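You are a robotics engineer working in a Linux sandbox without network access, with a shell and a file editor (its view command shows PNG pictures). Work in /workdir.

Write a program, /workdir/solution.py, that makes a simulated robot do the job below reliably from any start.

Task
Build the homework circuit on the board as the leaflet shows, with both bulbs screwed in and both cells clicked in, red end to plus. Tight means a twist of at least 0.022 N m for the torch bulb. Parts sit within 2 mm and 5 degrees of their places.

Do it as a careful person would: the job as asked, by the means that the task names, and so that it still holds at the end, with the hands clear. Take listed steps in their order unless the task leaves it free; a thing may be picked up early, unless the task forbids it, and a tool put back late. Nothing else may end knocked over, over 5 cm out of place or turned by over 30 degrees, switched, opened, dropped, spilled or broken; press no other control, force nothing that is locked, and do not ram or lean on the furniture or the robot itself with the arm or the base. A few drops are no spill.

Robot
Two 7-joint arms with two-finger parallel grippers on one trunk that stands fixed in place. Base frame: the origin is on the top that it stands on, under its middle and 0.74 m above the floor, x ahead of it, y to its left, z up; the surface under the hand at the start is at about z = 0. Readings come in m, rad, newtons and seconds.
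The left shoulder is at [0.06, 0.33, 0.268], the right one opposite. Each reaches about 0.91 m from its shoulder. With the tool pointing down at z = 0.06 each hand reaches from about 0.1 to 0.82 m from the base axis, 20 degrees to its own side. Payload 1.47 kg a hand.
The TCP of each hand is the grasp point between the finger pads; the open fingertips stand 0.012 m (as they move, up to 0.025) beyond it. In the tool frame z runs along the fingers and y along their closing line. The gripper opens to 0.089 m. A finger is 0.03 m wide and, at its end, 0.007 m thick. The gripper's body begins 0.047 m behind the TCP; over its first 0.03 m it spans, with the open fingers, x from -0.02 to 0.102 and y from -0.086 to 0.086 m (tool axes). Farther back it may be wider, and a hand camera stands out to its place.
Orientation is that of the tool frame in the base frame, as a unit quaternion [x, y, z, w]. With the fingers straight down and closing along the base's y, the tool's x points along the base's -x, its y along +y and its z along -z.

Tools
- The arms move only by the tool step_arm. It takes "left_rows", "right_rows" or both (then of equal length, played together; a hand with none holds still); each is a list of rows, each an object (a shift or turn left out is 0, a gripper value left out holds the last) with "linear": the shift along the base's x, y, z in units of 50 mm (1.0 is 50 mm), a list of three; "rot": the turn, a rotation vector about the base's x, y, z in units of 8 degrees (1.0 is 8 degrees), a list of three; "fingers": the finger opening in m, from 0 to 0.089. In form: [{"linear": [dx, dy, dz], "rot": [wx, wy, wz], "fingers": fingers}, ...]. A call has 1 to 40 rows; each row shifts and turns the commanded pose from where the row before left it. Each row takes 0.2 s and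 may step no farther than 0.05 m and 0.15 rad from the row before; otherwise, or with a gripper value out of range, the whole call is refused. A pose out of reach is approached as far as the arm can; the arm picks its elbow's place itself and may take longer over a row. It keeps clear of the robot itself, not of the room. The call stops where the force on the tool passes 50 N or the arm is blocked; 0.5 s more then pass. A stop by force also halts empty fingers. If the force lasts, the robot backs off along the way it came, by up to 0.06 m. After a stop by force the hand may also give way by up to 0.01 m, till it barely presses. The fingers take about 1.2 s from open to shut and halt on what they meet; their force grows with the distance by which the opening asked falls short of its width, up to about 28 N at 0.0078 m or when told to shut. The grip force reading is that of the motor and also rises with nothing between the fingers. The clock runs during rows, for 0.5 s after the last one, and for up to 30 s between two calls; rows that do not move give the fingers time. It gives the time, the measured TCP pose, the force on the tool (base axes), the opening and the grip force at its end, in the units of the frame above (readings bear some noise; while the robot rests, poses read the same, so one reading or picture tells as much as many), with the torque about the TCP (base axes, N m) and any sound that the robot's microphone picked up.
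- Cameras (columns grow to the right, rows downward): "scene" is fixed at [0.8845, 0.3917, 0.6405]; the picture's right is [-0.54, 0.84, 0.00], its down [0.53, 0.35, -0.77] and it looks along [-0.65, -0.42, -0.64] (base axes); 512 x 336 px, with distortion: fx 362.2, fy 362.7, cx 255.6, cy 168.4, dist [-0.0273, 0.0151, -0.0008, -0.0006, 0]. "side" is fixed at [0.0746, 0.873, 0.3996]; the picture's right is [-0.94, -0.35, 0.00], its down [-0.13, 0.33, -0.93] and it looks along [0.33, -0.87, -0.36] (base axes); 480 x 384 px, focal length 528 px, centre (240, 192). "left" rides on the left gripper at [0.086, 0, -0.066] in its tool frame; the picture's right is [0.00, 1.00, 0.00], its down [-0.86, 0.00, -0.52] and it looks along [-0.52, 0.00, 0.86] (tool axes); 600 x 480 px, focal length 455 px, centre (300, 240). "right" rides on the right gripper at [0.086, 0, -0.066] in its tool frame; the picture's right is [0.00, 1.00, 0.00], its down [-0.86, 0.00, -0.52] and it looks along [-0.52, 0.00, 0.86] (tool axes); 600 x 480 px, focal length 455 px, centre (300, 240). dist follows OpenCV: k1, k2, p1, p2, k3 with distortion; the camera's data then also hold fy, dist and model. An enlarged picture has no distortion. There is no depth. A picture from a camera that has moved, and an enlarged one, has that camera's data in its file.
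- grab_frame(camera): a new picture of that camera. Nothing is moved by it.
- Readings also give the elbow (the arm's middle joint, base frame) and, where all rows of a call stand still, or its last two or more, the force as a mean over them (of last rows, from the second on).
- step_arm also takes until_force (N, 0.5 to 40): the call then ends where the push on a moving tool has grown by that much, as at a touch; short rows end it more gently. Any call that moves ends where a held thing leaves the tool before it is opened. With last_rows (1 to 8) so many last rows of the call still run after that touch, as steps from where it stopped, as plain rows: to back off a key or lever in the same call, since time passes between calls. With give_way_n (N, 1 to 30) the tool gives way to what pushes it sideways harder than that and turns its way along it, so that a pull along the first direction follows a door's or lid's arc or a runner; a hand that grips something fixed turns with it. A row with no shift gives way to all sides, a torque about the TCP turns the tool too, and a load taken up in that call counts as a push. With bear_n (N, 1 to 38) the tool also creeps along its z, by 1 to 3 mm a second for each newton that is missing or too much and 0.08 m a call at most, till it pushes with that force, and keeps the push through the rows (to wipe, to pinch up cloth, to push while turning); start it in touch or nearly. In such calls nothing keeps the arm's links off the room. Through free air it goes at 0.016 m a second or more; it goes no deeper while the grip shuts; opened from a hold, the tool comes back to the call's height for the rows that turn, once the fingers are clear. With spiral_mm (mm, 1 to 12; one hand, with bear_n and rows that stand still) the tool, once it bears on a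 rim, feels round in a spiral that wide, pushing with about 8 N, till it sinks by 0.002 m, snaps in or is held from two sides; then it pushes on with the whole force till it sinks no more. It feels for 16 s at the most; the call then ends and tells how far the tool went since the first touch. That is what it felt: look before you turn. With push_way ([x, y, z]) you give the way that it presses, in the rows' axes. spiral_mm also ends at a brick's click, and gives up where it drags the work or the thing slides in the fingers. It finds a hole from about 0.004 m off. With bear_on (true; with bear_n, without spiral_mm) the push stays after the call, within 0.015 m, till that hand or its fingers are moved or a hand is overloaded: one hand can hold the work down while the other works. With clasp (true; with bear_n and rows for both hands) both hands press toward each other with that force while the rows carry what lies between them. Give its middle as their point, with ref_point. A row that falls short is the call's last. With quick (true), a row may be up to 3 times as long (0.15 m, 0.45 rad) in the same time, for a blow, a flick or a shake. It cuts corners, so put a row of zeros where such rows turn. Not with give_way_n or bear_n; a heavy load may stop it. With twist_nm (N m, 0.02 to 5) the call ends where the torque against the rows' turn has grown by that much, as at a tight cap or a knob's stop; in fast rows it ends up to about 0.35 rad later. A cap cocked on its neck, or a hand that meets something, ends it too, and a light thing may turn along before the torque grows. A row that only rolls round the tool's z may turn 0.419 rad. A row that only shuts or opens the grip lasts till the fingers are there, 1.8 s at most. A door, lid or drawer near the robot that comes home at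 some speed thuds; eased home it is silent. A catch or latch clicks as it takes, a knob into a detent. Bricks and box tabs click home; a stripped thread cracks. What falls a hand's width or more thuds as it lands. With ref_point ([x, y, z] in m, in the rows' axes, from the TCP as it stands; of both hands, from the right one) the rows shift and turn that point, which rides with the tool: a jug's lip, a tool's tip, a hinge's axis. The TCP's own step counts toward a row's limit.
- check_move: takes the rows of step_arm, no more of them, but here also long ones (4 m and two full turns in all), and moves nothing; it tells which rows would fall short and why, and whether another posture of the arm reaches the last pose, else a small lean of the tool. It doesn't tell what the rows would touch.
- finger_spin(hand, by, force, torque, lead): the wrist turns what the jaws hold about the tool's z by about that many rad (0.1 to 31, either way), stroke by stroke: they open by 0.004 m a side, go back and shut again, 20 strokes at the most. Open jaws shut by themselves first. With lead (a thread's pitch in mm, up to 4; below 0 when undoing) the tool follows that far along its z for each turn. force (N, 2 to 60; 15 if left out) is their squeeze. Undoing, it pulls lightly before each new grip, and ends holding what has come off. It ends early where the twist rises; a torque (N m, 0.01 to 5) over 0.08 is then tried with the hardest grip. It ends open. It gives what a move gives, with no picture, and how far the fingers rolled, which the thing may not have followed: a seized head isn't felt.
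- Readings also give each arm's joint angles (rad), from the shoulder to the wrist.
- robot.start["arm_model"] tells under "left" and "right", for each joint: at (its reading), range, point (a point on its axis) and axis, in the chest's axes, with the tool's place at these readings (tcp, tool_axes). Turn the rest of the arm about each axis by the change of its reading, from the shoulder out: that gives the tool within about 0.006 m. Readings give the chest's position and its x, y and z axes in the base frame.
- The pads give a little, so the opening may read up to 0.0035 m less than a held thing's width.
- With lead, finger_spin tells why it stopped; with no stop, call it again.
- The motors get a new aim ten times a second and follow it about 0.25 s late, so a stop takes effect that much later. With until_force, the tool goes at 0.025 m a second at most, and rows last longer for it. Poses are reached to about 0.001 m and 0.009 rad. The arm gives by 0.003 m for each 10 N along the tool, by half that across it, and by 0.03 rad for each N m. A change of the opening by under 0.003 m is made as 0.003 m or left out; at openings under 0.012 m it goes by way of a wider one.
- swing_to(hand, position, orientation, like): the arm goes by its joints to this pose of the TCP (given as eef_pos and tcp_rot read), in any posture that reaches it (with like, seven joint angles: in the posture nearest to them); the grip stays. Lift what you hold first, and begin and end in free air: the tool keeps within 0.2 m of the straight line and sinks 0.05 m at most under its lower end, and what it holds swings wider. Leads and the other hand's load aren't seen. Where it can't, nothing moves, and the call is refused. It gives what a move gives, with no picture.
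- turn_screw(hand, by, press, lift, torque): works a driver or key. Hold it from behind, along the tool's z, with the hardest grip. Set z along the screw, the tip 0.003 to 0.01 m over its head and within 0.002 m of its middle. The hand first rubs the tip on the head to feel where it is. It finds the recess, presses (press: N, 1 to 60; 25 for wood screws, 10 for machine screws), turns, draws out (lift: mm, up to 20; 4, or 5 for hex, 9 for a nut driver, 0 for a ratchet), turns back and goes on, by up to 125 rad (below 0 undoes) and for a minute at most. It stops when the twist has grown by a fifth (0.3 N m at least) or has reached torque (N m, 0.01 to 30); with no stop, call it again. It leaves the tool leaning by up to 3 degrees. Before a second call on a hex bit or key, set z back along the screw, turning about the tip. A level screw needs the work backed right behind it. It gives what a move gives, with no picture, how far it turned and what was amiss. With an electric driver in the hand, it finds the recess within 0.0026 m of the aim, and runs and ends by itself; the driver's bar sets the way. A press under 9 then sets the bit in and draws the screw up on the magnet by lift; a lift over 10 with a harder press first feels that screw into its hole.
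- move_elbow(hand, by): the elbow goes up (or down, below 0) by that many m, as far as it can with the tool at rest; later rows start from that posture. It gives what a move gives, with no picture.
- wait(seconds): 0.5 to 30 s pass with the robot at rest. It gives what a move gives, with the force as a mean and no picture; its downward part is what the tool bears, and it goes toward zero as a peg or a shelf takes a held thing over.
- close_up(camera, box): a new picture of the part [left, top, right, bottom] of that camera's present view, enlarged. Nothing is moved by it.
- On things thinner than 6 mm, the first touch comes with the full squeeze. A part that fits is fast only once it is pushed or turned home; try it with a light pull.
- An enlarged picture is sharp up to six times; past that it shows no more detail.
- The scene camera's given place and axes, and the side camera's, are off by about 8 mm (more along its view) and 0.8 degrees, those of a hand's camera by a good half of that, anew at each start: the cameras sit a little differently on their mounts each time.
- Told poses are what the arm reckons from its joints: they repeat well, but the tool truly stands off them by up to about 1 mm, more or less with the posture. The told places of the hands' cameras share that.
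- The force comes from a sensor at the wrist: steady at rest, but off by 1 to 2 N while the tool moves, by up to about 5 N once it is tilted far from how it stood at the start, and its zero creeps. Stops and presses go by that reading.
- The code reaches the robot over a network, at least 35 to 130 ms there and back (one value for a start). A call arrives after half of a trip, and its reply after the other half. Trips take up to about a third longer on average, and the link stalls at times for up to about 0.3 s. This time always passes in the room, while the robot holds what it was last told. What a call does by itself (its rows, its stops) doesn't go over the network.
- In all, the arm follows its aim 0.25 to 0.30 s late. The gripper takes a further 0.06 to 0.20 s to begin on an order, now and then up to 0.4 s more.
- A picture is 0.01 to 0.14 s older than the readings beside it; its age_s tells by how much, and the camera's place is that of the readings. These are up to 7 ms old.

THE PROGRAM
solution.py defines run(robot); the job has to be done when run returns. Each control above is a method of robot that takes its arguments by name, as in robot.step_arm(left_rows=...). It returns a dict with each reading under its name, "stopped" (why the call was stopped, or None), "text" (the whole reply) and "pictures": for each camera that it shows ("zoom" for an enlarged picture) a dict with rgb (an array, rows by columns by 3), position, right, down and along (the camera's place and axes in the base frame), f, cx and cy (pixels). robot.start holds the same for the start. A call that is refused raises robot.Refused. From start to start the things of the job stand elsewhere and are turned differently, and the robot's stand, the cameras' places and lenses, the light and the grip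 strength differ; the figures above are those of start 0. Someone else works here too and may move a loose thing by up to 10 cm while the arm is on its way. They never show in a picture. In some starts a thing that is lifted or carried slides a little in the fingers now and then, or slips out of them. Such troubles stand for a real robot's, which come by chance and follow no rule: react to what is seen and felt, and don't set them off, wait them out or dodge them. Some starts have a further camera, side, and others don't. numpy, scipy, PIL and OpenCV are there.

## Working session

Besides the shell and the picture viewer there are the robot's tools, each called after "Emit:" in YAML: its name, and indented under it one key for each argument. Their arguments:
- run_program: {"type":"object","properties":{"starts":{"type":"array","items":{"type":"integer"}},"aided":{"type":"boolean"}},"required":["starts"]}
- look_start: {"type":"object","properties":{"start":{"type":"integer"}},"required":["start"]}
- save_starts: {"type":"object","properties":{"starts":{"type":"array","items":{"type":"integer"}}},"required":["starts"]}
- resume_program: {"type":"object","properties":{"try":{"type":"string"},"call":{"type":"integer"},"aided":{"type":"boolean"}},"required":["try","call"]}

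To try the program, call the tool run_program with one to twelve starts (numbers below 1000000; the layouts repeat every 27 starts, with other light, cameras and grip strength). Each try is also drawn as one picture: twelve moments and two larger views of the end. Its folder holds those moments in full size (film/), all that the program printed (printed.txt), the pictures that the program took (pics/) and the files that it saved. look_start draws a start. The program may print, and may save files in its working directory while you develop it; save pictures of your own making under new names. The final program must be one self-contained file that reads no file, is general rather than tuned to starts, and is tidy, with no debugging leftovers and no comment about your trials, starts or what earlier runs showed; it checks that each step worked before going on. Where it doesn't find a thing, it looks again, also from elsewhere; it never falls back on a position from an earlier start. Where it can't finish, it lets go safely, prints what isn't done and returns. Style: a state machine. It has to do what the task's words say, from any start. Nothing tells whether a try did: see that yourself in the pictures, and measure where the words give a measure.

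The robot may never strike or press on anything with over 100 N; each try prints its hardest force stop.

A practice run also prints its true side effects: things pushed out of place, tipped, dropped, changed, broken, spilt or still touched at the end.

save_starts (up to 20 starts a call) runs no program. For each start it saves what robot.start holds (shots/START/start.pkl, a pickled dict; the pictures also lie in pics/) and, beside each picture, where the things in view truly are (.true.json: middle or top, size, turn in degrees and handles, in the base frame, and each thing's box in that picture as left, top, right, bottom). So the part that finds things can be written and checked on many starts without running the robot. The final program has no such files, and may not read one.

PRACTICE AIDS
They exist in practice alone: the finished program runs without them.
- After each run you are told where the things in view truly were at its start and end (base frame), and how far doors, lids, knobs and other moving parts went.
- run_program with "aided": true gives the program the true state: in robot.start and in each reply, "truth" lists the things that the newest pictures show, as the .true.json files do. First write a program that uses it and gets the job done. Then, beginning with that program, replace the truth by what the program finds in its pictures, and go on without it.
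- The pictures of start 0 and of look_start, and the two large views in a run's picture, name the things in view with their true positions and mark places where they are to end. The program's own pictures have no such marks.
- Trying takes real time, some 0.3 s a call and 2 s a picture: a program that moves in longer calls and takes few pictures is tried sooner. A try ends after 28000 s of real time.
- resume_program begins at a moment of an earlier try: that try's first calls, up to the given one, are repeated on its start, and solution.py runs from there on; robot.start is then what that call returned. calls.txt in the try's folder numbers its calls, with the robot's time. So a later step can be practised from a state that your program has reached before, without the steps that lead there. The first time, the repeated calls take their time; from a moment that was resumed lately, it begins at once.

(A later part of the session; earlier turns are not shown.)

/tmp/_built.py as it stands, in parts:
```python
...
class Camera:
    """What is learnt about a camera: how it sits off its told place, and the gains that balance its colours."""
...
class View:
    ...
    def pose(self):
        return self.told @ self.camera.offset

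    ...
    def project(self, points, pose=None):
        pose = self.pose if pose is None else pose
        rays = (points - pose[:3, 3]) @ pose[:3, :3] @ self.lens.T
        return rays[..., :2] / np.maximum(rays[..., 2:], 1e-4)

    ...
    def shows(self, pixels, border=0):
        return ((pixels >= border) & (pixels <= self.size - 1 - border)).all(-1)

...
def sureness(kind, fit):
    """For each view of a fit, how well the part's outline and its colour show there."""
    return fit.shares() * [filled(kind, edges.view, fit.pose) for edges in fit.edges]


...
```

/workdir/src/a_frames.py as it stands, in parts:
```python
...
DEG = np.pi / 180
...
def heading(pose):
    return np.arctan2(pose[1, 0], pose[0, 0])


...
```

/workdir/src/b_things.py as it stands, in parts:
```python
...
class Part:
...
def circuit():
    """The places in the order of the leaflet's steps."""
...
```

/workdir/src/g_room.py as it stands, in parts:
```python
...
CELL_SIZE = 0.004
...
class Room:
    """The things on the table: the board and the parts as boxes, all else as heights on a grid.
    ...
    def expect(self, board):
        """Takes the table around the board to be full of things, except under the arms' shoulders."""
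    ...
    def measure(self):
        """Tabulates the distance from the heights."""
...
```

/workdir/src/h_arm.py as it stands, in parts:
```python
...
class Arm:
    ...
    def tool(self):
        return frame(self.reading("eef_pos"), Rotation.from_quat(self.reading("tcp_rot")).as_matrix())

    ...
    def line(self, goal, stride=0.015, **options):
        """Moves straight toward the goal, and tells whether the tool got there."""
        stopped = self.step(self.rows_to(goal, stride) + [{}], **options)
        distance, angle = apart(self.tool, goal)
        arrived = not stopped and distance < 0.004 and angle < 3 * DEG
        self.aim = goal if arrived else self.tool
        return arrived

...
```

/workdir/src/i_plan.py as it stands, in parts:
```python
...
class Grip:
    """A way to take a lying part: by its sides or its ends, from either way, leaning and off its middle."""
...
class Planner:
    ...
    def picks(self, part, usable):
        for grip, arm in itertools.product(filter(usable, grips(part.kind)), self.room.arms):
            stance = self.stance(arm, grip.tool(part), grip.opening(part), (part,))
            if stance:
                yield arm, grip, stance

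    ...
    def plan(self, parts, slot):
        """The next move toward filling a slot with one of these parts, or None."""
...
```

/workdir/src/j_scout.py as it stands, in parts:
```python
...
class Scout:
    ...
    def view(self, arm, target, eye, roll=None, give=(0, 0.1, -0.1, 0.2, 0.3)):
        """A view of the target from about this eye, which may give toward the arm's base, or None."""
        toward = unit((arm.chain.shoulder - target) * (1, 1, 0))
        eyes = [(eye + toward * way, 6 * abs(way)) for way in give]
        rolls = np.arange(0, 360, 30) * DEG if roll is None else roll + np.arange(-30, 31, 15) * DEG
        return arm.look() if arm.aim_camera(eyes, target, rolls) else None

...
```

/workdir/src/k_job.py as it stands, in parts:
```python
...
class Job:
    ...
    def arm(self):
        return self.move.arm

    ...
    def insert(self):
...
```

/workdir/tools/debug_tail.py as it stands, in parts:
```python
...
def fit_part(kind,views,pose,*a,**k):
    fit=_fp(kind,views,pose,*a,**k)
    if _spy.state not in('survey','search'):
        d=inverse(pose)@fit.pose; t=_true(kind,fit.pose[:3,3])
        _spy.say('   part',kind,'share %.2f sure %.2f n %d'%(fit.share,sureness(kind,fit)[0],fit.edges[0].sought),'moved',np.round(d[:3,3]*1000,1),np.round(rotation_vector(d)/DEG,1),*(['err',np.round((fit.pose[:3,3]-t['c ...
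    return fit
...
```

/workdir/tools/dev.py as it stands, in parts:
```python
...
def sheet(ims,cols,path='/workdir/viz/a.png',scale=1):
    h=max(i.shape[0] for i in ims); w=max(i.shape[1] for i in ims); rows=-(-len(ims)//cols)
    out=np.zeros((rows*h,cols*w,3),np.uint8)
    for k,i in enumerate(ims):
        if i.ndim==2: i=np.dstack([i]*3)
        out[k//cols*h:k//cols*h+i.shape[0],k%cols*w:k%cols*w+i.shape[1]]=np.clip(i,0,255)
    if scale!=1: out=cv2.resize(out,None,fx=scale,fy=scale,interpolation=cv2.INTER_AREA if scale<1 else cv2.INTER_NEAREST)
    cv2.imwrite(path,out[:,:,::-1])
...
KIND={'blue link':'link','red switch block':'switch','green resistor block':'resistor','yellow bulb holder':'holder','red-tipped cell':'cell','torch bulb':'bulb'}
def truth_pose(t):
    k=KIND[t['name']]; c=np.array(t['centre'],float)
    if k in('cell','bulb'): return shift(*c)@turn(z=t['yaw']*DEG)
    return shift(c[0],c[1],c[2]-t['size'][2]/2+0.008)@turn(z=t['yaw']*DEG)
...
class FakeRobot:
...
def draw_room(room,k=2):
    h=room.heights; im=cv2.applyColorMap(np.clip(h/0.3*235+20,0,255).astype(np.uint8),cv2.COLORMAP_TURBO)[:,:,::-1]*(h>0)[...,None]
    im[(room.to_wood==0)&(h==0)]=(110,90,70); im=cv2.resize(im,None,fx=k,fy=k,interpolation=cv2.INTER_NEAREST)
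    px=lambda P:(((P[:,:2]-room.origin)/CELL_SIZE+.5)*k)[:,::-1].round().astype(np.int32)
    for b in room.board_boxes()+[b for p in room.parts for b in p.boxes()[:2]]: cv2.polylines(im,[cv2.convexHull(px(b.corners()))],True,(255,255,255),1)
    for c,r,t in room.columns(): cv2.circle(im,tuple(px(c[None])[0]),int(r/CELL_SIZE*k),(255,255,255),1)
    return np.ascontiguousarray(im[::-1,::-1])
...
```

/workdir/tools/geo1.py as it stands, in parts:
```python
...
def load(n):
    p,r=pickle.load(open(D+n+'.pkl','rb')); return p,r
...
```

```bash
cd /workdir; cat > tools/lg.sh <<'E'
#!/bin/sh
# lg.sh run from to : short log
sed -n "${2:-1},${3:-9999}p" /workdir/runs/$1/log.txt | grep -v "^[0-9]* grab_frame\|step_arm . [12]  " | sed "s/step_arm //; s/'until_force'/uf/; s/; the commanded pose.*row's line[^h]*//; s/stopped in row/STOP/; s/(left hand): //; s/(right hand): //; s/the force on the tool changed by as much as was asked/force/; s/Grip(by_ends=/G(/; s/flipped=//; s/False/F/g; s/True/T/g" | cut -c1-${W:-200}
E
chmod +x tools/lg.sh; grep -n "== approach\|== search" runs/014_start0/log.txt | cut -c1-150 | tail -8; grep -n "== approach" runs/014_start9/log.txt | cut -c1-150; python - <<'E'
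import pickle,glob
for st in range(27):
    s=pickle.load(open(f'/workdir/shots/{st}/start.pkl','rb'))
    print(st,{k:(round(v['f']),'dist' in v) for k,v in s['pictures'].items()},end='; ' if st%2==0 else '\n')
d=pickle.load(open(sorted(glob.glob('/workdir/runs/014_start0/rec/0*.pkl'))[40],'rb')); print(d['truth'][0]); print({k:v for k,v in d['pic'].items() if k!='rgb'})
E
```

```text
148:== approach t=317 holder left Grip(by_ends=False, flipped=True, lean=-30, offset=0.0) slot cost 1.3 [ 0.183 -0.261  0.01 ] -> [0.245 0.02  0.02 ]
181:== approach t=389 link right Grip(by_ends=False, flipped=False, lean=0, offset=0.0) slot cost 0.4 [0.202 0.198 0.009] -> [0.35  0.124 0.02 ]
214:== approach t=477 link right Grip(by_ends=False, flipped=False, lean=0, offset=0.0) slot cost 0.4 [0.302 0.33  0.01 ] -> [0.315 0.09  0.02 ]
246:== approach t=525 link right Grip(by_ends=False, flipped=False, lean=0, offset=0.0) slot cost 0.5 [0.181 0.007 0.01 ] -> [0.28  0.055 0.02 ]
278:== approach t=567 link right Grip(by_ends=False, flipped=True, lean=-15, offset=0.0) slot cost 1.2 [0.124 0.209 0.01 ] -> [ 0.315 -0.05   0.02 ]
283:== search t=571
288:== approach t=597 link right Grip(by_ends=False, flipped=True, lean=-15, offset=0.0) slot cost 1.5 [0.119 0.219 0.008] -> [ 0.315 -0.05   0.02 ]
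322:== approach t=652 cell left Grip(by_ends=False, flipped=False, lean=0, offset=0.0) slot cost 0.9 [ 0.123 -0.102  0.009] -> [0.385 0.019 0.023]
51:== approach t=172 switch left Grip(by_ends=False, flipped=True, lean=0, offset=0.0) slot cost 0.5 [ 0.247 -0.141  0.009] -> [ 0.335 -0.001  0.02 ]
84:== approach t=224 resistor right Grip(by_ends=False, flipped=False, lean=0, offset=0.0) slot cost 0.5 [0.292 0.329 0.011] -> [0.23  0.034 0.02 ]
116:== approach t=279 holder left Grip(by_ends=False, flipped=True, lean=-30, offset=0.0) slot cost 3.0 [ 0.082 -0.058  0.007] -> [0.265 0.069 0.02 ]
0 {'scene': (362, True), 'right': (455, False), 'left': (455, False), 'side': (528, False)}; 1 {'scene': (405, True), 'right': (455, False), 'left': (455, False), 'side': (374, False)}
2 {'scene': (428, True), 'right': (455, False), 'left': (455, False), 'side': (324, False)}; 3 {'scene': (272, True), 'right': (455, False), 'left': (455, False), 'side': (469, False)}
4 {'scene': (346, True), 'right': (455, False), 'left': (455, False), 'side': (528, False)}; 5 {'scene': (371, True), 'right': (455, False), 'left': (455, False), 'side': (439, False)}
6 {'scene': (432, True), 'right': (455, False), 'left': (455, False), 'side': (472, False)}; 7 {'scene': (353, True), 'right': (455, False), 'left': (455, False), 'side': (408, False)}
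8 {'scene': (357, True), 'right': (455, False), 'left': (455, False), 'side': (475, False)}; 9 {'scene': (341, True), 'right': (455, False), 'left': (455, False), 'side': (351, False)}
10 {'scene': (432, True), 'right': (455, False), 'left': (455, False), 'side': (528, False)}; 11 {'scene': (432, True), 'right': (455, False), 'left': (455, False), 'side': (339, False)}
12 {'scene': (333, True), 'right': (455, False), 'left': (455, False), 'side': (388, False)}; 13 {'scene': (366, True), 'right': (455, False), 'left': (455, False), 'side': (399, False)}
14 {'scene': (414, True), 'right': (455, False), 'left': (455, False), 'side': (274, False)}; 15 {'scene': (363, True), 'right': (455, False), 'left': (455, False), 'side': (528, False)}
16 {'scene': (389, True), 'right': (455, False), 'left': (455, False), 'side': (497, False)}; 17 {'scene': (323, True), 'right': (455, False), 'left': (455, False), 'side': (508, False)}
18 {'scene': (316, True), 'right': (455, False), 'left': (455, False), 'side': (447, False)}; 19 {'scene': (234, True), 'right': (455, False), 'left': (455, False), 'side': (449, False)}
20 {'scene': (392, True), 'right': (455, False), 'left': (455, False), 'side': (440, False)}; 21 {'scene': (423, True), 'right': (455, False), 'left': (455, False), 'side': (528, False)}
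22 {'scene': (357, True), 'right': (455, False), 'left': (455, False), 'side': (465, False)}; 23 {'scene': (386, True), 'right': (455, False), 'left': (455, False), 'side': (506, False)}
24 {'scene': (380, True), 'right': (455, False), 'left': (455, False), 'side': (528, False)}; 25 {'scene': (406, True), 'right': (455, False), 'left': (455, False), 'side': (463, False)}
26 {'scene': (432, True), 'right': (455, False), 'left': (455, False), 'side': (511, False)}; {'name': 'blue link', 'centre': [0.18, 0.007, 0.008], 'size': [0.05, 0.018, 0.016], 'yaw': -61.0, 'tilt': 0, 'foot_top_z': [0.0, 0.016]}
{'position': array([ 0.1932, -0.0161,  0.1662]), 'right': array([-9.e-04,  1.e+00,  1.e-03]), 'down': array([8.682e-01, 2.000e-04, 4.962e-01]), 'along': array([ 0.4962,  0.0014, -0.8682]), 'f': 454.6, 'cx': 300.0, 'cy': 240.0, 'age_s': 0.023}
```

```bash
cd /workdir; tools/lg.sh 014_start0 320 365; echo; tools/lg.sh 014_start9 116 165; grep calibrated runs/014_start9/log.txt
```

```text
== choose t=652
== choose t=652
== approach t=652 cell left G(F, F, lean=0, offset=0.0) slot cost 0.9 [ 0.123 -0.102  0.009] -> [0.385 0.019 0.023]
   part cell share 0.81 sure 0.81 n 59 moved [ 0.   0.4 -0.3] [-0.   1.1 -0.2] err [ 0.8 -0.6  1.5] yaw 179.9/180.0
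== grasp t=669
344 l 15 {uf: 4.0} [0.1228, -0.1024, 0.0289] F [0.0, 0.2, -0.1] gap 0.0231 0.1 
   part cell share 0.56 sure 0.50 n 57 moved [-0.3  0.1 -0.5] [0.  1.3 0.2] err [ 1.1 -0.7  1. ] yaw -179.9/-180.0
== carry t=676
348 l 7  [0.1227, -0.1026, 0.0846] F [-0.2, 0.3, -0.4] gap 0.0143 27.3 
== align t=682
   part cell share 0.58 sure 0.51 n 57 moved [-0.2  0.2 -0.8] [0.  1.3 0.1] err [-0.5  0.5  0.3] yaw -90.3/-90.0
   board share 0.98 n 49 moved [-0.2 -0.3 -0.1] [0.01 0.01 0.02]
352 l 10 {uf: 4.0} [0.3849, 0.0196, 0.0652] F [-0.2, 0.3, -0.3] gap 0.0143 27.5 
   part cell share 0.47 sure 0.47 n 51 moved [ 0.5 -0.1  0.9] [ 0.  -6.  -0.1] err [-0.7 -1.   1.3] yaw -90.1/-90.0
   board share 0.97 n 34 moved [-0.2 -0.5 -0.2] [-0.01  0.04 -0.01]
354 l 3 {uf: 4.0} [0.3837, 0.0195, 0.0597] F [-0.2, 0.4, -0.3] gap 0.0143 27.9 
== insert t=688
355 l 24 {uf: 20.0} [0.3847, 0.0205, 0.0487] F [1.9, 1.6, -0.3] gap 0.0143 27.3 STOP 20 forcehe tool got
!! TROUBLE the cell stays 0.0039 m above its seat
== recover t=695
356 l 4  [0.3841, 0.0196, 0.0783] F [-0.1, 0.4, -0.5] gap 0.0143 27.8 
== align t=698
   part cell share 0.61 sure 0.52 n 57 moved [ 0.3  0.  -0.4] [-0.1 -0.3  0.2] err [-0.8 -0.9 -0. ] yaw -90.2/-90.0
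   board share 0.94 n 51 moved [-0.4 -0.7 -0.4] [-0.03  0.04  0.03]
359 l 10 {uf: 4.0} [0.3848, 0.019, 0.0652] F [-0.1, 0.3, -0.4] gap 0.0143 27.3 
   part cell share 0.44 sure 0.44 n 57 moved [0.3 0.  1.1] [ 0.  -5.7  0.2] err [-0.8 -0.1  1.8] yaw -90.1/-90.0
   board share 0.94 n 35 moved [-0.2 -0.2 -0.3] [0.03 0.05 0.01]
361 l 3 {uf: 4.0} [0.3845, 0.0198, 0.0604] F [-0.2, 0.4, -0.3] gap 0.0143 27.9 
== insert t=704
362 l 24 {uf: 20.0} [0.3844, 0.0205, 0.0487] F [-0.6, 0.8, 0.5] gap 0.0143 28.1 STOP 21 forcehe tool got
!! TROUBLE the cell stays 0.0036 m above its seat
== recover t=709
363 l 4  [0.3844, 0.02, 0.0789] F [0.0, 0.3, -0.5] gap 0.0143 28.0 
== align t=712

== approach t=279 holder left G(F, T, lean=-30, offset=0.0) slot cost 3.0 [ 0.082 -0.058  0.007] -> [0.265 0.069 0.02 ]
   part holder share 0.97 sure 0.97 n 100 moved [-0.7  3.6  0.7] [-0.  -0.7 -0.7] err [-0.8  0.5 -5.4] yaw 2.4/-177.0
== grasp t=299
184 l 15 {uf: 4.0} [0.0845, -0.0543, 0.0315] F [-0.1, 0.2, -0.1] gap 0.0272 0.0 
   part holder share 0.66 sure 0.66 n 82 moved [ 0.2 -1.1  0.8] [-0.1  0.3  1.7] err [-0.6 -0.6 -4.6] yaw 4.1/-178.0
== carry t=308
188 l 7  [0.0844, -0.0544, 0.0871] F [0.2, 0.1, -0.2] gap 0.0181 27.7 
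== align t=318
   part holder share 0.61 sure 0.61 n 70 moved [ 0.3 -1.4 -0. ] [-0.9 -0.2  3.4] err [-3.2  0.7 -5.8] yaw -85.3/89.0
   board share 0.95 n 122 moved [-0.6  0.7 -0.3] [-0.03  0.1   0.02]
192 l 10 {uf: 4.0} [0.2661, 0.0683, 0.0636] F [-0.3, 0.4, -0.2] gap 0.0181 27.9 
   part holder share 0.61 sure 0.61 n 71 moved [-0.7  0.2 -1.8] [-0.6 -3.8 -0.2] err [-2.7  1.4 -6.9] yaw -90.0/85.0
   board share 0.87 n 85 moved [-0.3  0.9 -0. ] [-0.05  0.09  0.09]
194 l 3 {uf: 4.0} [0.2669, 0.0646, 0.0601] F [0.0, 0.5, -0.2] gap 0.0181 28.1 
== insert t=327
195 l 19 {uf: 4.0} [0.2666, 0.0654, 0.0551] F [-0.2, 0.5, 0.2] gap 0.0181 27.8 STOP 8 forcehe tool got
196 l 3 {'bear_n': 6, 'spiral_mm': 3, 'push_way': [0, 0, -1]} [0.2655, 0.0656, 0.053] F [0.1, 0.7, 0.4] gap 0.0181 27.9 STOP 3 it sank and bears again, or is held from two sides; the commanded pose is
!! TROUBLE the holder stays 0.0080 m above its seat
== recover t=350
197 l 4  [0.2652, 0.0654, 0.0828] F [-0.2, 0.4, -0.3] gap 0.0181 28.2 
== align t=354
   part holder share 0.57 sure 0.57 n 70 moved [0.5 0.  1.5] [0.  3.4 0.1] err [-2.6  1.4 -5.7] yaw -85.1/90.0
   board share 0.96 n 124 moved [-0.2  1.   0.1] [ 0.    0.06 -0.02]
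200 l 10 {uf: 4.0} [0.2659, 0.067, 0.064] F [-0.5, 0.7, -0.3] gap 0.0181 28.3 
   part holder share 0.56 sure 0.56 n 70 moved [-0.5  0.1 -1.6] [-0.1 -3.6  0. ] err [-2.   2.4 -7.5] yaw -89.9/85.0
   board share 0.88 n 88 moved [-0.2  1.  -0. ] [-0.05  0.1   0.05]
202 l 3 {uf: 4.0} [0.266, 0.0654, 0.0604] F [0.1, 0.5, -0.1] gap 0.0181 27.5 
== insert t=362
203 l 19 {uf: 4.0} [0.2664, 0.0656, 0.0544] F [0.1, 0.6, 0.4] gap 0.0181 27.7 STOP 9 forcehe tool got
204 l 3 {'bear_n': 6, 'spiral_mm': 3, 'push_way': [0, 0, -1]} [0.2664, 0.0658, 0.0532] F [0.0, 0.3, 0.1] gap 0.0181 28.4 STOP 3 it sank and bears again, or is held from two sides; the commanded pose i
!! TROUBLE the holder stays 0.0081 m above its seat
== recover t=378
205 l 4  [0.2665, 0.0663, 0.0828] F [-0.3, 0.3, -0.4] gap 0.0181 28.6 
== align t=382
   part holder share 0.59 sure 0.59 n 69 moved [-0.   0.1  0.4] [-0.2  0.8  0. ] err [-3.   1.8 -6.5] yaw -85.2/90.0
   board share 0.95 n 126 moved [-0.3  0.8  0.1] [-0.03  0.06  0.01]
208 l 10 {uf: 4.0} [0.2648, 0.0648, 0.0651] F [-0.1, 0.6, -0.2] gap 0.0181 28.0 
   calibrated [0.2642 0.0694 0.012 ] 0.78 [(array([-2.3,  0.6, -1.7]), array([-0.14,  0.81, -0.53])), (array([-4.6, -1.6,  8. ]), array([-0.62,  0.62, -0.63]))] [0.3 0.5 0.3 0.4 0.3 0.4]
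   calibrated [0.2645 0.0693 0.012 ] 0.0 [(array([ 2.9,  0.4, -1.9]), array([-0.15,  0.2 ,  0.18])), (array([2.9, 1.5, 7.7]), array([-0.26, -0.26,  0.08]))] [0.5 0.5 0.5 0.3 0.3 0.5 0.6 1.4 0.7 0.5 0.6 1. ]
```

```bash
cd /workdir; cat >> tools/dev.py <<'E'
def rec(run,n):
    d=pickle.load(open(f'/workdir/runs/{run}/rec/{n:04d}.pkl','rb')); h=d['cam']
    d['view']=View(d['pic'],Camera(*d['cams'][h]),d['gaps'][h]) if h in d['cams'] else View(d['pic'],Camera()); return d
def recs(run,*states):
    out=[]
    for f in sorted(glob.glob(f'/workdir/runs/{run}/rec/0*.pkl')):
        d=rec(run,int(f[-8:-4]))
        if not states or d['state'] in states: out.append(d)
    return out
def crop(view,centre,r,size=400,gamma=0.7):
    c=view.project(np.asarray(centre)); k=size/(2*r)
    im=cv2.warpAffine(view.rgb,np.array([[k,0,-(c[0]-r)*k],[0,k,-(c[1]-r)*k]]),(size,size),flags=cv2.INTER_CUBIC)
    return (255*(im/255)**gamma).astype(np.uint8),(lambda P:(view.project(P)-c+r)*k)
E
cat > /tmp/t17.py <<'E'
import sys; sys.path.insert(0,'/workdir/tools')
from dev import *
ims=[]
R=recs('014_start0','align'); R9=recs('014_start9','align')
for d in [R[1],R[3],R[5],R[7],R[9],R[17],R9[4],R9[5],R9[3]]:
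    v=d['view']; P=v.tool@d['hold']; im,pr=crop(v,P[:3,3],130,400); ims.append(im)
sheet(ims,3)
E
python /tmp/t17.py
```

```text
(no output)
```

View /workdir/viz/a.png

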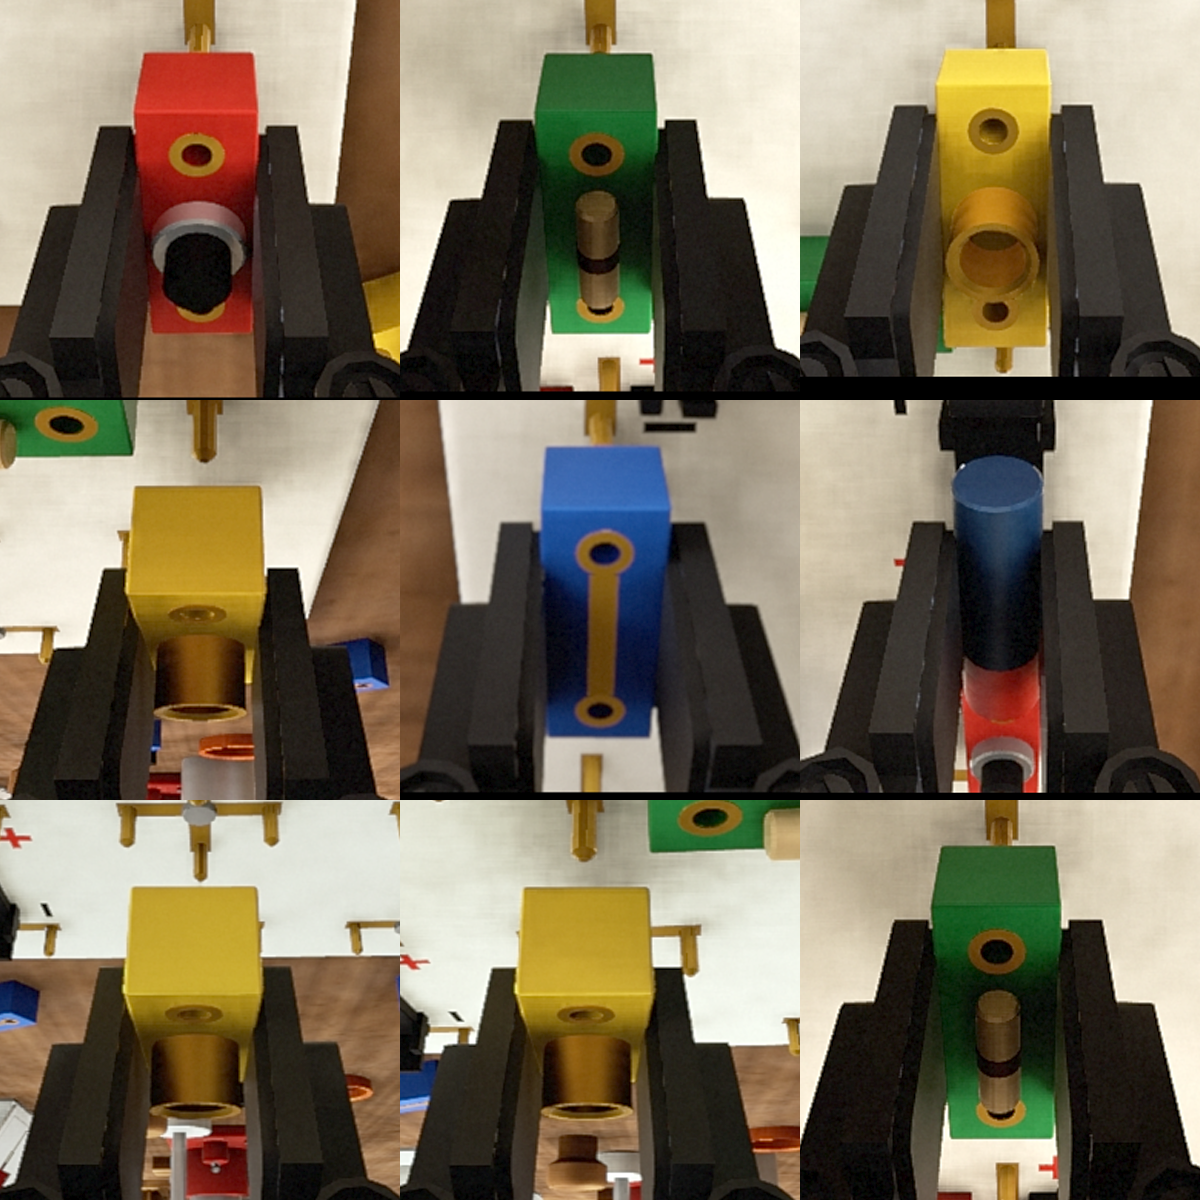

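```bash
cd /workdir; cat >> tools/dev.py <<'E'
def room_at(run,n=None):
    r=pickle.load(open(f'/workdir/runs/{run}/rec/room.pkl','rb')); st=pickle.load(open(f'/workdir/runs/{run}/rec/start.pkl','rb'))
    room=Room(); rb=FakeRobot(st); arms=[Arm(rb,h,room) for h in ('left','right')]
    room.expect(r['board']); room.origin=r['origin']; room.places=room.origin+np.moveaxis(np.mgrid[:275,:400],0,-1)*CELL_SIZE; room.heights=r['heights']; room.to_wood=r['to_wood']; room.measure()
    room.parts=[Part(*p) for p in (r['parts'] if n is None else rec(run,n)['parts'])]
    for a,q in zip(arms,r['rests']): a.rest=q; a.reply=dict(a.reply); a.reply[a.hand+'_joint angles']=q
    return room
E
cat > /tmp/t18.py <<'E'
import sys; sys.path.insert(0,'/workdir/tools')
from dev import *
room=room_at('014_start0'); pl=Planner(room); slots=circuit()
sheet([draw_room(room,3)[150:,150:-150]],1)
for p in room.parts:
    if p.pose[2,3]<0.016:
        print(p.kind,p.pose[:3,3],heading(p.pose)/DEG,[(a.hand[0],tuple(vars(g).values()),round(s.cost,1)) for a,g,s in pl.picks(p,lambda g:True)][:5])
        t=time.time(); m=pl.plan([p],[s for s in slots if s.kind==p.kind][-1]); print('   ',m and (m.arm.hand,m.grip,m.slot is not None,m.cost,m.goal[:3,3]),time.time()-t)
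E
python /tmp/t18.py
```

```text
link [0.042 0.201 0.004] 92.50446427530034 []
    None 0.08722519874572754
cell [ 0.191 -0.07   0.008] -131.88412683821903 [('l', (False, False, 0, 0.006), np.float64(0.7)), ('r', (False, False, 0, 0.006), np.float64(1.2)), ('l', (False, True, 0, -0.006), np.float64(0.9)), ('r', (False, True, 0, -0.006), np.float64(1.7)), ('l', (False, False, -15, 0.0), np.float64(1.5))]
    ('left', Grip(by_ends=False, flipped=False, lean=0, offset=0.006), False, np.float64(1.9266548674937423), array([ 0.16 , -0.04 ,  0.007])) 1.3421227931976318
bulb [ 0.479 -0.144  0.008] 112.51349775687609 [('l', (True, True, 0, 0.0), np.float64(1.7)), ('r', (True, True, 0, 0.0), np.float64(3.0)), ('l', (False, False, 30, 0.0), np.float64(1.2)), ('r', (False, False, 30, 0.0), np.float64(1.3)), ('l', (False, True, -30, 0.0), np.float64(1.1))]
    ('left', Grip(by_ends=True, flipped=True, lean=0, offset=-0.011), False, np.float64(1.9169290919069661), array([ 0.46 , -0.1  ,  0.007])) 1.9791922569274902
bulb [ 0.48  -0.301  0.009] 138.87753005806778 [('r', (True, False, -20, 0.0), np.float64(2.2))]
    ('right', Grip(by_ends=True, flipped=False, lean=-20, offset=0.0), False, np.float64(4.120816169909858), array([ 0.22 , -0.16 ,  0.007])) 3.0258913040161133
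```

View /workdir/viz/a.png

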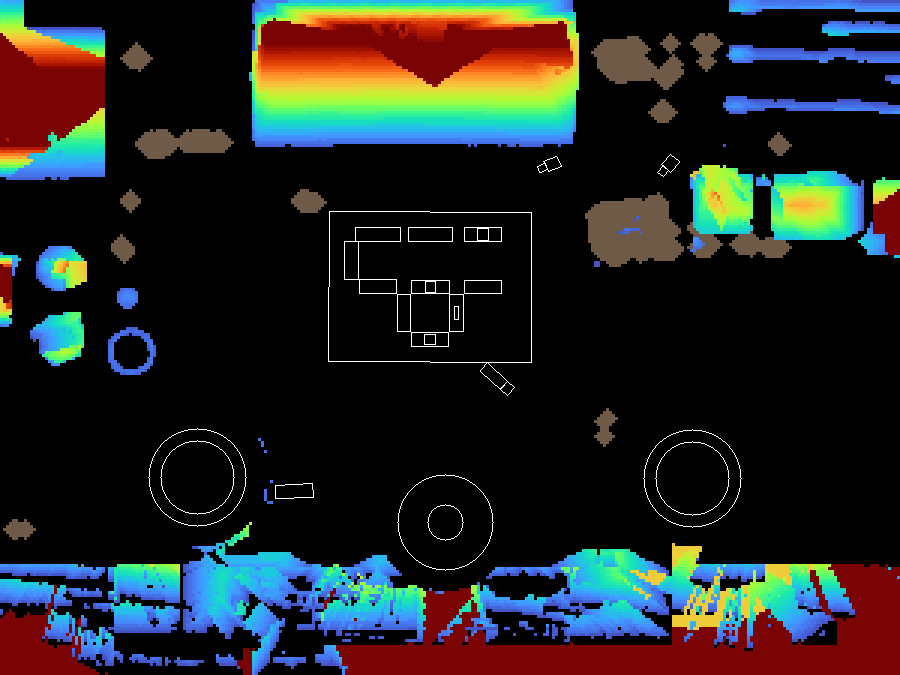

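```bash
cd /workdir; cat > /tmp/t19.py <<'E'
import sys; sys.path.insert(0,'/workdir/tools')
from dev import *
R=recs('014_start0','survey'); cams={h:Camera(*R[-1]['cams'][h]) for h in ('left','right')}
last=rec('014_start0',119); cams={h:Camera(*last['cams'][h]) for h in ('left','right')}
ims=[]
for d in R:
    v=View(d['pic'],cams[d['cam']],d['gaps'][d['cam']]); p=np.array([0.08,0.215,0.008])
    if v.shows(v.project(p),5):
        im,pr=crop(v,p,80,240); cv2.putText(im,'%d %s'%(d['n'],d['cam']),(2,14),0,0.5,(255,255,0),1); ims.append(im)
sheet(ims,5)
E
python /tmp/t19.py
```

```text
(no output)
```

View /workdir/viz/a.png

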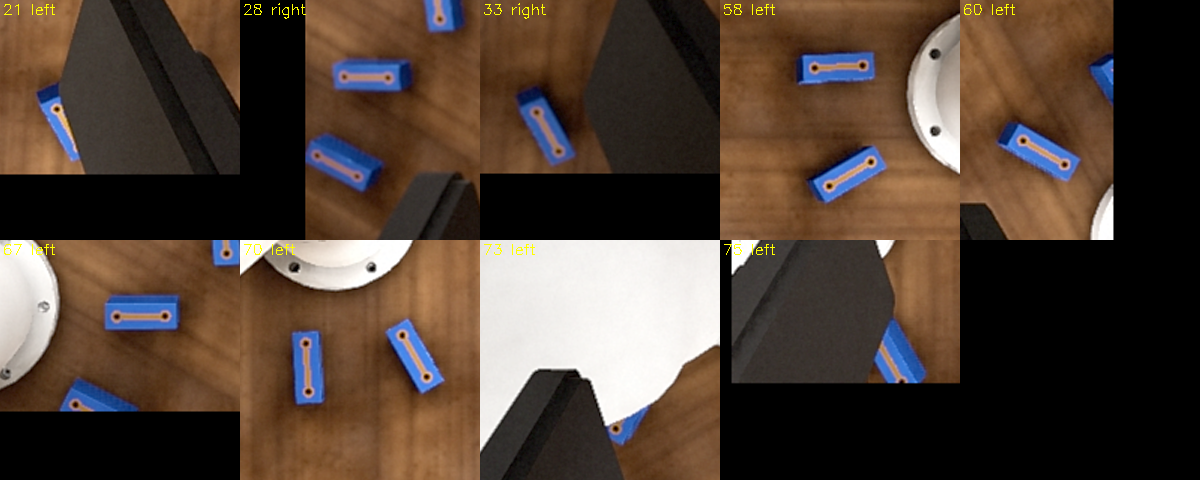

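```bash
cd /workdir; cat > /tmp/t20.py <<'E'
import sys; sys.path.insert(0,'/workdir/tools')
from dev import *
run=sys.argv[1]
R=recs(run,'survey'); last=recs(run,'approach')[0]; cams={h:Camera(*last['cams'][h]) for h in ('left','right')}
for d in R:
    v=View(d['pic'],cams[d['cam']],d['gaps'][d['cam']]); E=[]
    for t in d['truth'] or []:
        if KIND.get(t['name']) in ('link','switch','resistor','holder'):
            P=truth_pose(t); k=KIND[t['name']]
            if not v.shows(v.project(P[:3,3]),20): continue
            f=fit_part(k,[v],P,[.02,.02,.0001,.001,.001,.2],(.01,.005,.003,.0015))
            if sureness(k,f)[0]>.7: E.append((f.pose[:2,3]-P[:2,3])*1000)
    if d['cam'] in cams and E: print(d['n'],d['cam'][0],'age',d['pic']['age_s'],'eye',v.eye,'aim-tool',(d['aims'][d['cam']][:3,3]-v.tool[:3,3])*1000,len(E),np.mean(E,0).round(1),np.std(E,0).round(1))
E
python /tmp/t20.py 014_start0
```

```text
15 l age 0.025 eye [ 0.402 -0.007  0.469] aim-tool [-1.14  -0.936  0.646] 5 [-0.2 -0.4] [0.2 0.2]
18 l age 0.034 eye [0.256 0.083 0.471] aim-tool [-0.562  0.386 -0.314] 4 [-0.1 -1. ] [0.3 0.1]
21 l age 0.013 eye [ 0.25  -0.092  0.469] aim-tool [-0.728  0.319  0.325] 5 [ 0.3 -0.3] [0.3 0.3]
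28 r age 0.018 eye [0.399 0.001 0.467] aim-tool [ 0.557  0.051 -0.296] 7 [-0.4  1. ] [0.6 1. ]
30 r age 0.038 eye [0.249 0.084 0.466] aim-tool [-0.506 -0.556 -0.567] 4 [0.5 0.3] [0.5 0.5]
33 r age 0.026 eye [ 0.257 -0.09   0.467] aim-tool [-0.258 -0.987  0.016] 5 [-0.3  1.6] [0.6 0.9]
36 r age 0.038 eye [ 0.101 -0.424  0.495] aim-tool [-0.838 -0.835 -0.752] 2 [0.8 0.8] [0.2 0. ]
38 r age 0.038 eye [ 0.326 -0.421  0.494] aim-tool [-1.118 -0.582 -0.297] 2 [0.9 1.8] [0.3 0.4]
42 r age 0.013 eye [ 0.531 -0.194  0.494] aim-tool [ 0.598 -2.038 -0.003] 1 [-1.   1.2] [0. 0.]
44 r age 0.036 eye [ 0.323 -0.196  0.494] aim-tool [ 0.374 -0.757  0.389] 4 [-0.1  0.9] [0.6 0.5]
47 r age 0.038 eye [ 0.099 -0.205  0.494] aim-tool [-0.043 -0.36  -0.234] 3 [0.5 0.5] [1.1 1. ]
51 r age 0.043 eye [ 0.719 -0.195  0.474] aim-tool [ 0.12  -0.743  0.175] 4 [-1.4  1.6] [0.7 0.6]
58 l age 0.041 eye [0.1   0.023 0.498] aim-tool [-1.223  0.015 -0.104] 6 [0.8 0.2] [0.8 0.9]
60 l age 0.04 eye [0.318 0.02  0.498] aim-tool [-1.385 -0.155  0.355] 4 [-0.3 -0.1] [0.3 0.2]
63 l age 0.042 eye [0.531 0.015 0.498] aim-tool [-1.084  0.54   0.315] 1 [-0.7 -1.3] [0. 0.]
65 l age 0.029 eye [0.532 0.234 0.499] aim-tool [-0.863  1.838 -0.498] 2 [ 0.1 -1.1] [0.2 0.5]
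67 l age 0.018 eye [0.324 0.237 0.498] aim-tool [-0.729  0.331  0.29 ] 4 [ 0.2 -0.4] [0.4 0.1]
70 l age 0.017 eye [0.104 0.241 0.498] aim-tool [-0.537  0.565  0.183] 5 [ 0.9 -1. ] [0.3 0.4]
73 l age 0.043 eye [0.1   0.464 0.498] aim-tool [-0.197  0.294  0.144] 1 [ 1.  -0.2] [0. 0.]
75 l age 0.042 eye [0.325 0.461 0.498] aim-tool [-1.038  0.266  0.001] 2 [ 1.2 -1.5] [0.4 0.5]
77 l age 0.025 eye [0.534 0.457 0.497] aim-tool [-0.992 -0.108  0.504] 1 [ 0.7 -1.5] [0. 0.]
80 l age 0.014 eye [0.64  0.075 0.478] aim-tool [-0.796 -1.514  0.22 ] 2 [-0.3 -0.6] [0.  0.4]
82 l age 0.043 eye [0.721 0.234 0.478] aim-tool [-0.164  1.584 -0.844] 4 [-0.6 -0.7] [0.3 0.3]
86 l age 0.02 eye [0.416 0.015 0.18 ] aim-tool [-0.406  1.122 -0.611] 1 [ 0.3 -0.6] [0. 0.]
102 r age 0.02 eye [0.414 0.023 0.176] aim-tool [-0.303 -0.106 -0.793] 1 [0.1 0.6] [0. 0.]
```

```bash
cd /workdir; tail -12 runs/014_start0/log.txt | cut -c1-220; tail -8 runs/014_start0/calls.txt; ls runs/014_start0 runs/014_start0/film
```

```text
   board share 0.98 n 53 moved [-0.4 -0.9 -0.4] [-0.1   0.01  0.03]
394 step_arm l 10 {'until_force': 4.0} [0.3847, 0.0192, 0.0663] F [-0.2, 0.2, -0.5] gap 0.0143 28.1 
395 grab_frame left
   part cell share 0.44 sure 0.44 n 57 moved [ 0.3 -0.   1.1] [ 0.  -5.4 -0. ] err [-0.9 -1.8  1. ] yaw -90.1/-90.0
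   board share 0.97 n 35 moved [-0.3 -0.5 -0.2] [-0.02  0.03  0.02]
396 step_arm l 3 {'until_force': 4.0} [0.384, 0.0206, 0.0615] F [-0.2, 0.3, -0.4] gap 0.0143 28.3 
== insert t=773
397 step_arm l 24 {'until_force': 20.0} [0.3843, 0.0201, 0.0484] F [-0.3, 0.3, 0.5] gap 0.0143 27.7 stopped in row 22 (left hand): the force on the tool changed by as much as was asked; the commanded pose now lies on the
!! TROUBLE the cell stays 0.0024 m above its seat
== recover t=779
== finish t=779
398 swing_to l 0  [0.4439, 0.0763, 0.0946] F [7.2, 6.0, 4.9] gap 0.002 0.1 stopped (left hand): the held thing left the tool; the commanded pose is now the measured one
391 633.7 s step_arm
392 634.5 s swing_to
393 634.6 s grab_frame
394 637.3 s step_arm
395 637.3 s grab_frame
396 638.6 s step_arm
397 643.5 s step_arm
398 644.9 s swing_to
runs/014_start0:
calls.txt
film
film.png
log.txt
pics
printed.txt
rec
solution.py

runs/014_start0/film:
00_0s.png
01_21s.png
02_55s.png
03_79s.png
04_105s.png
05_151s.png
06_190s.png
07_271s.png
08_342s.png
09_430s.png
10_592s.png
11_645s.png
```

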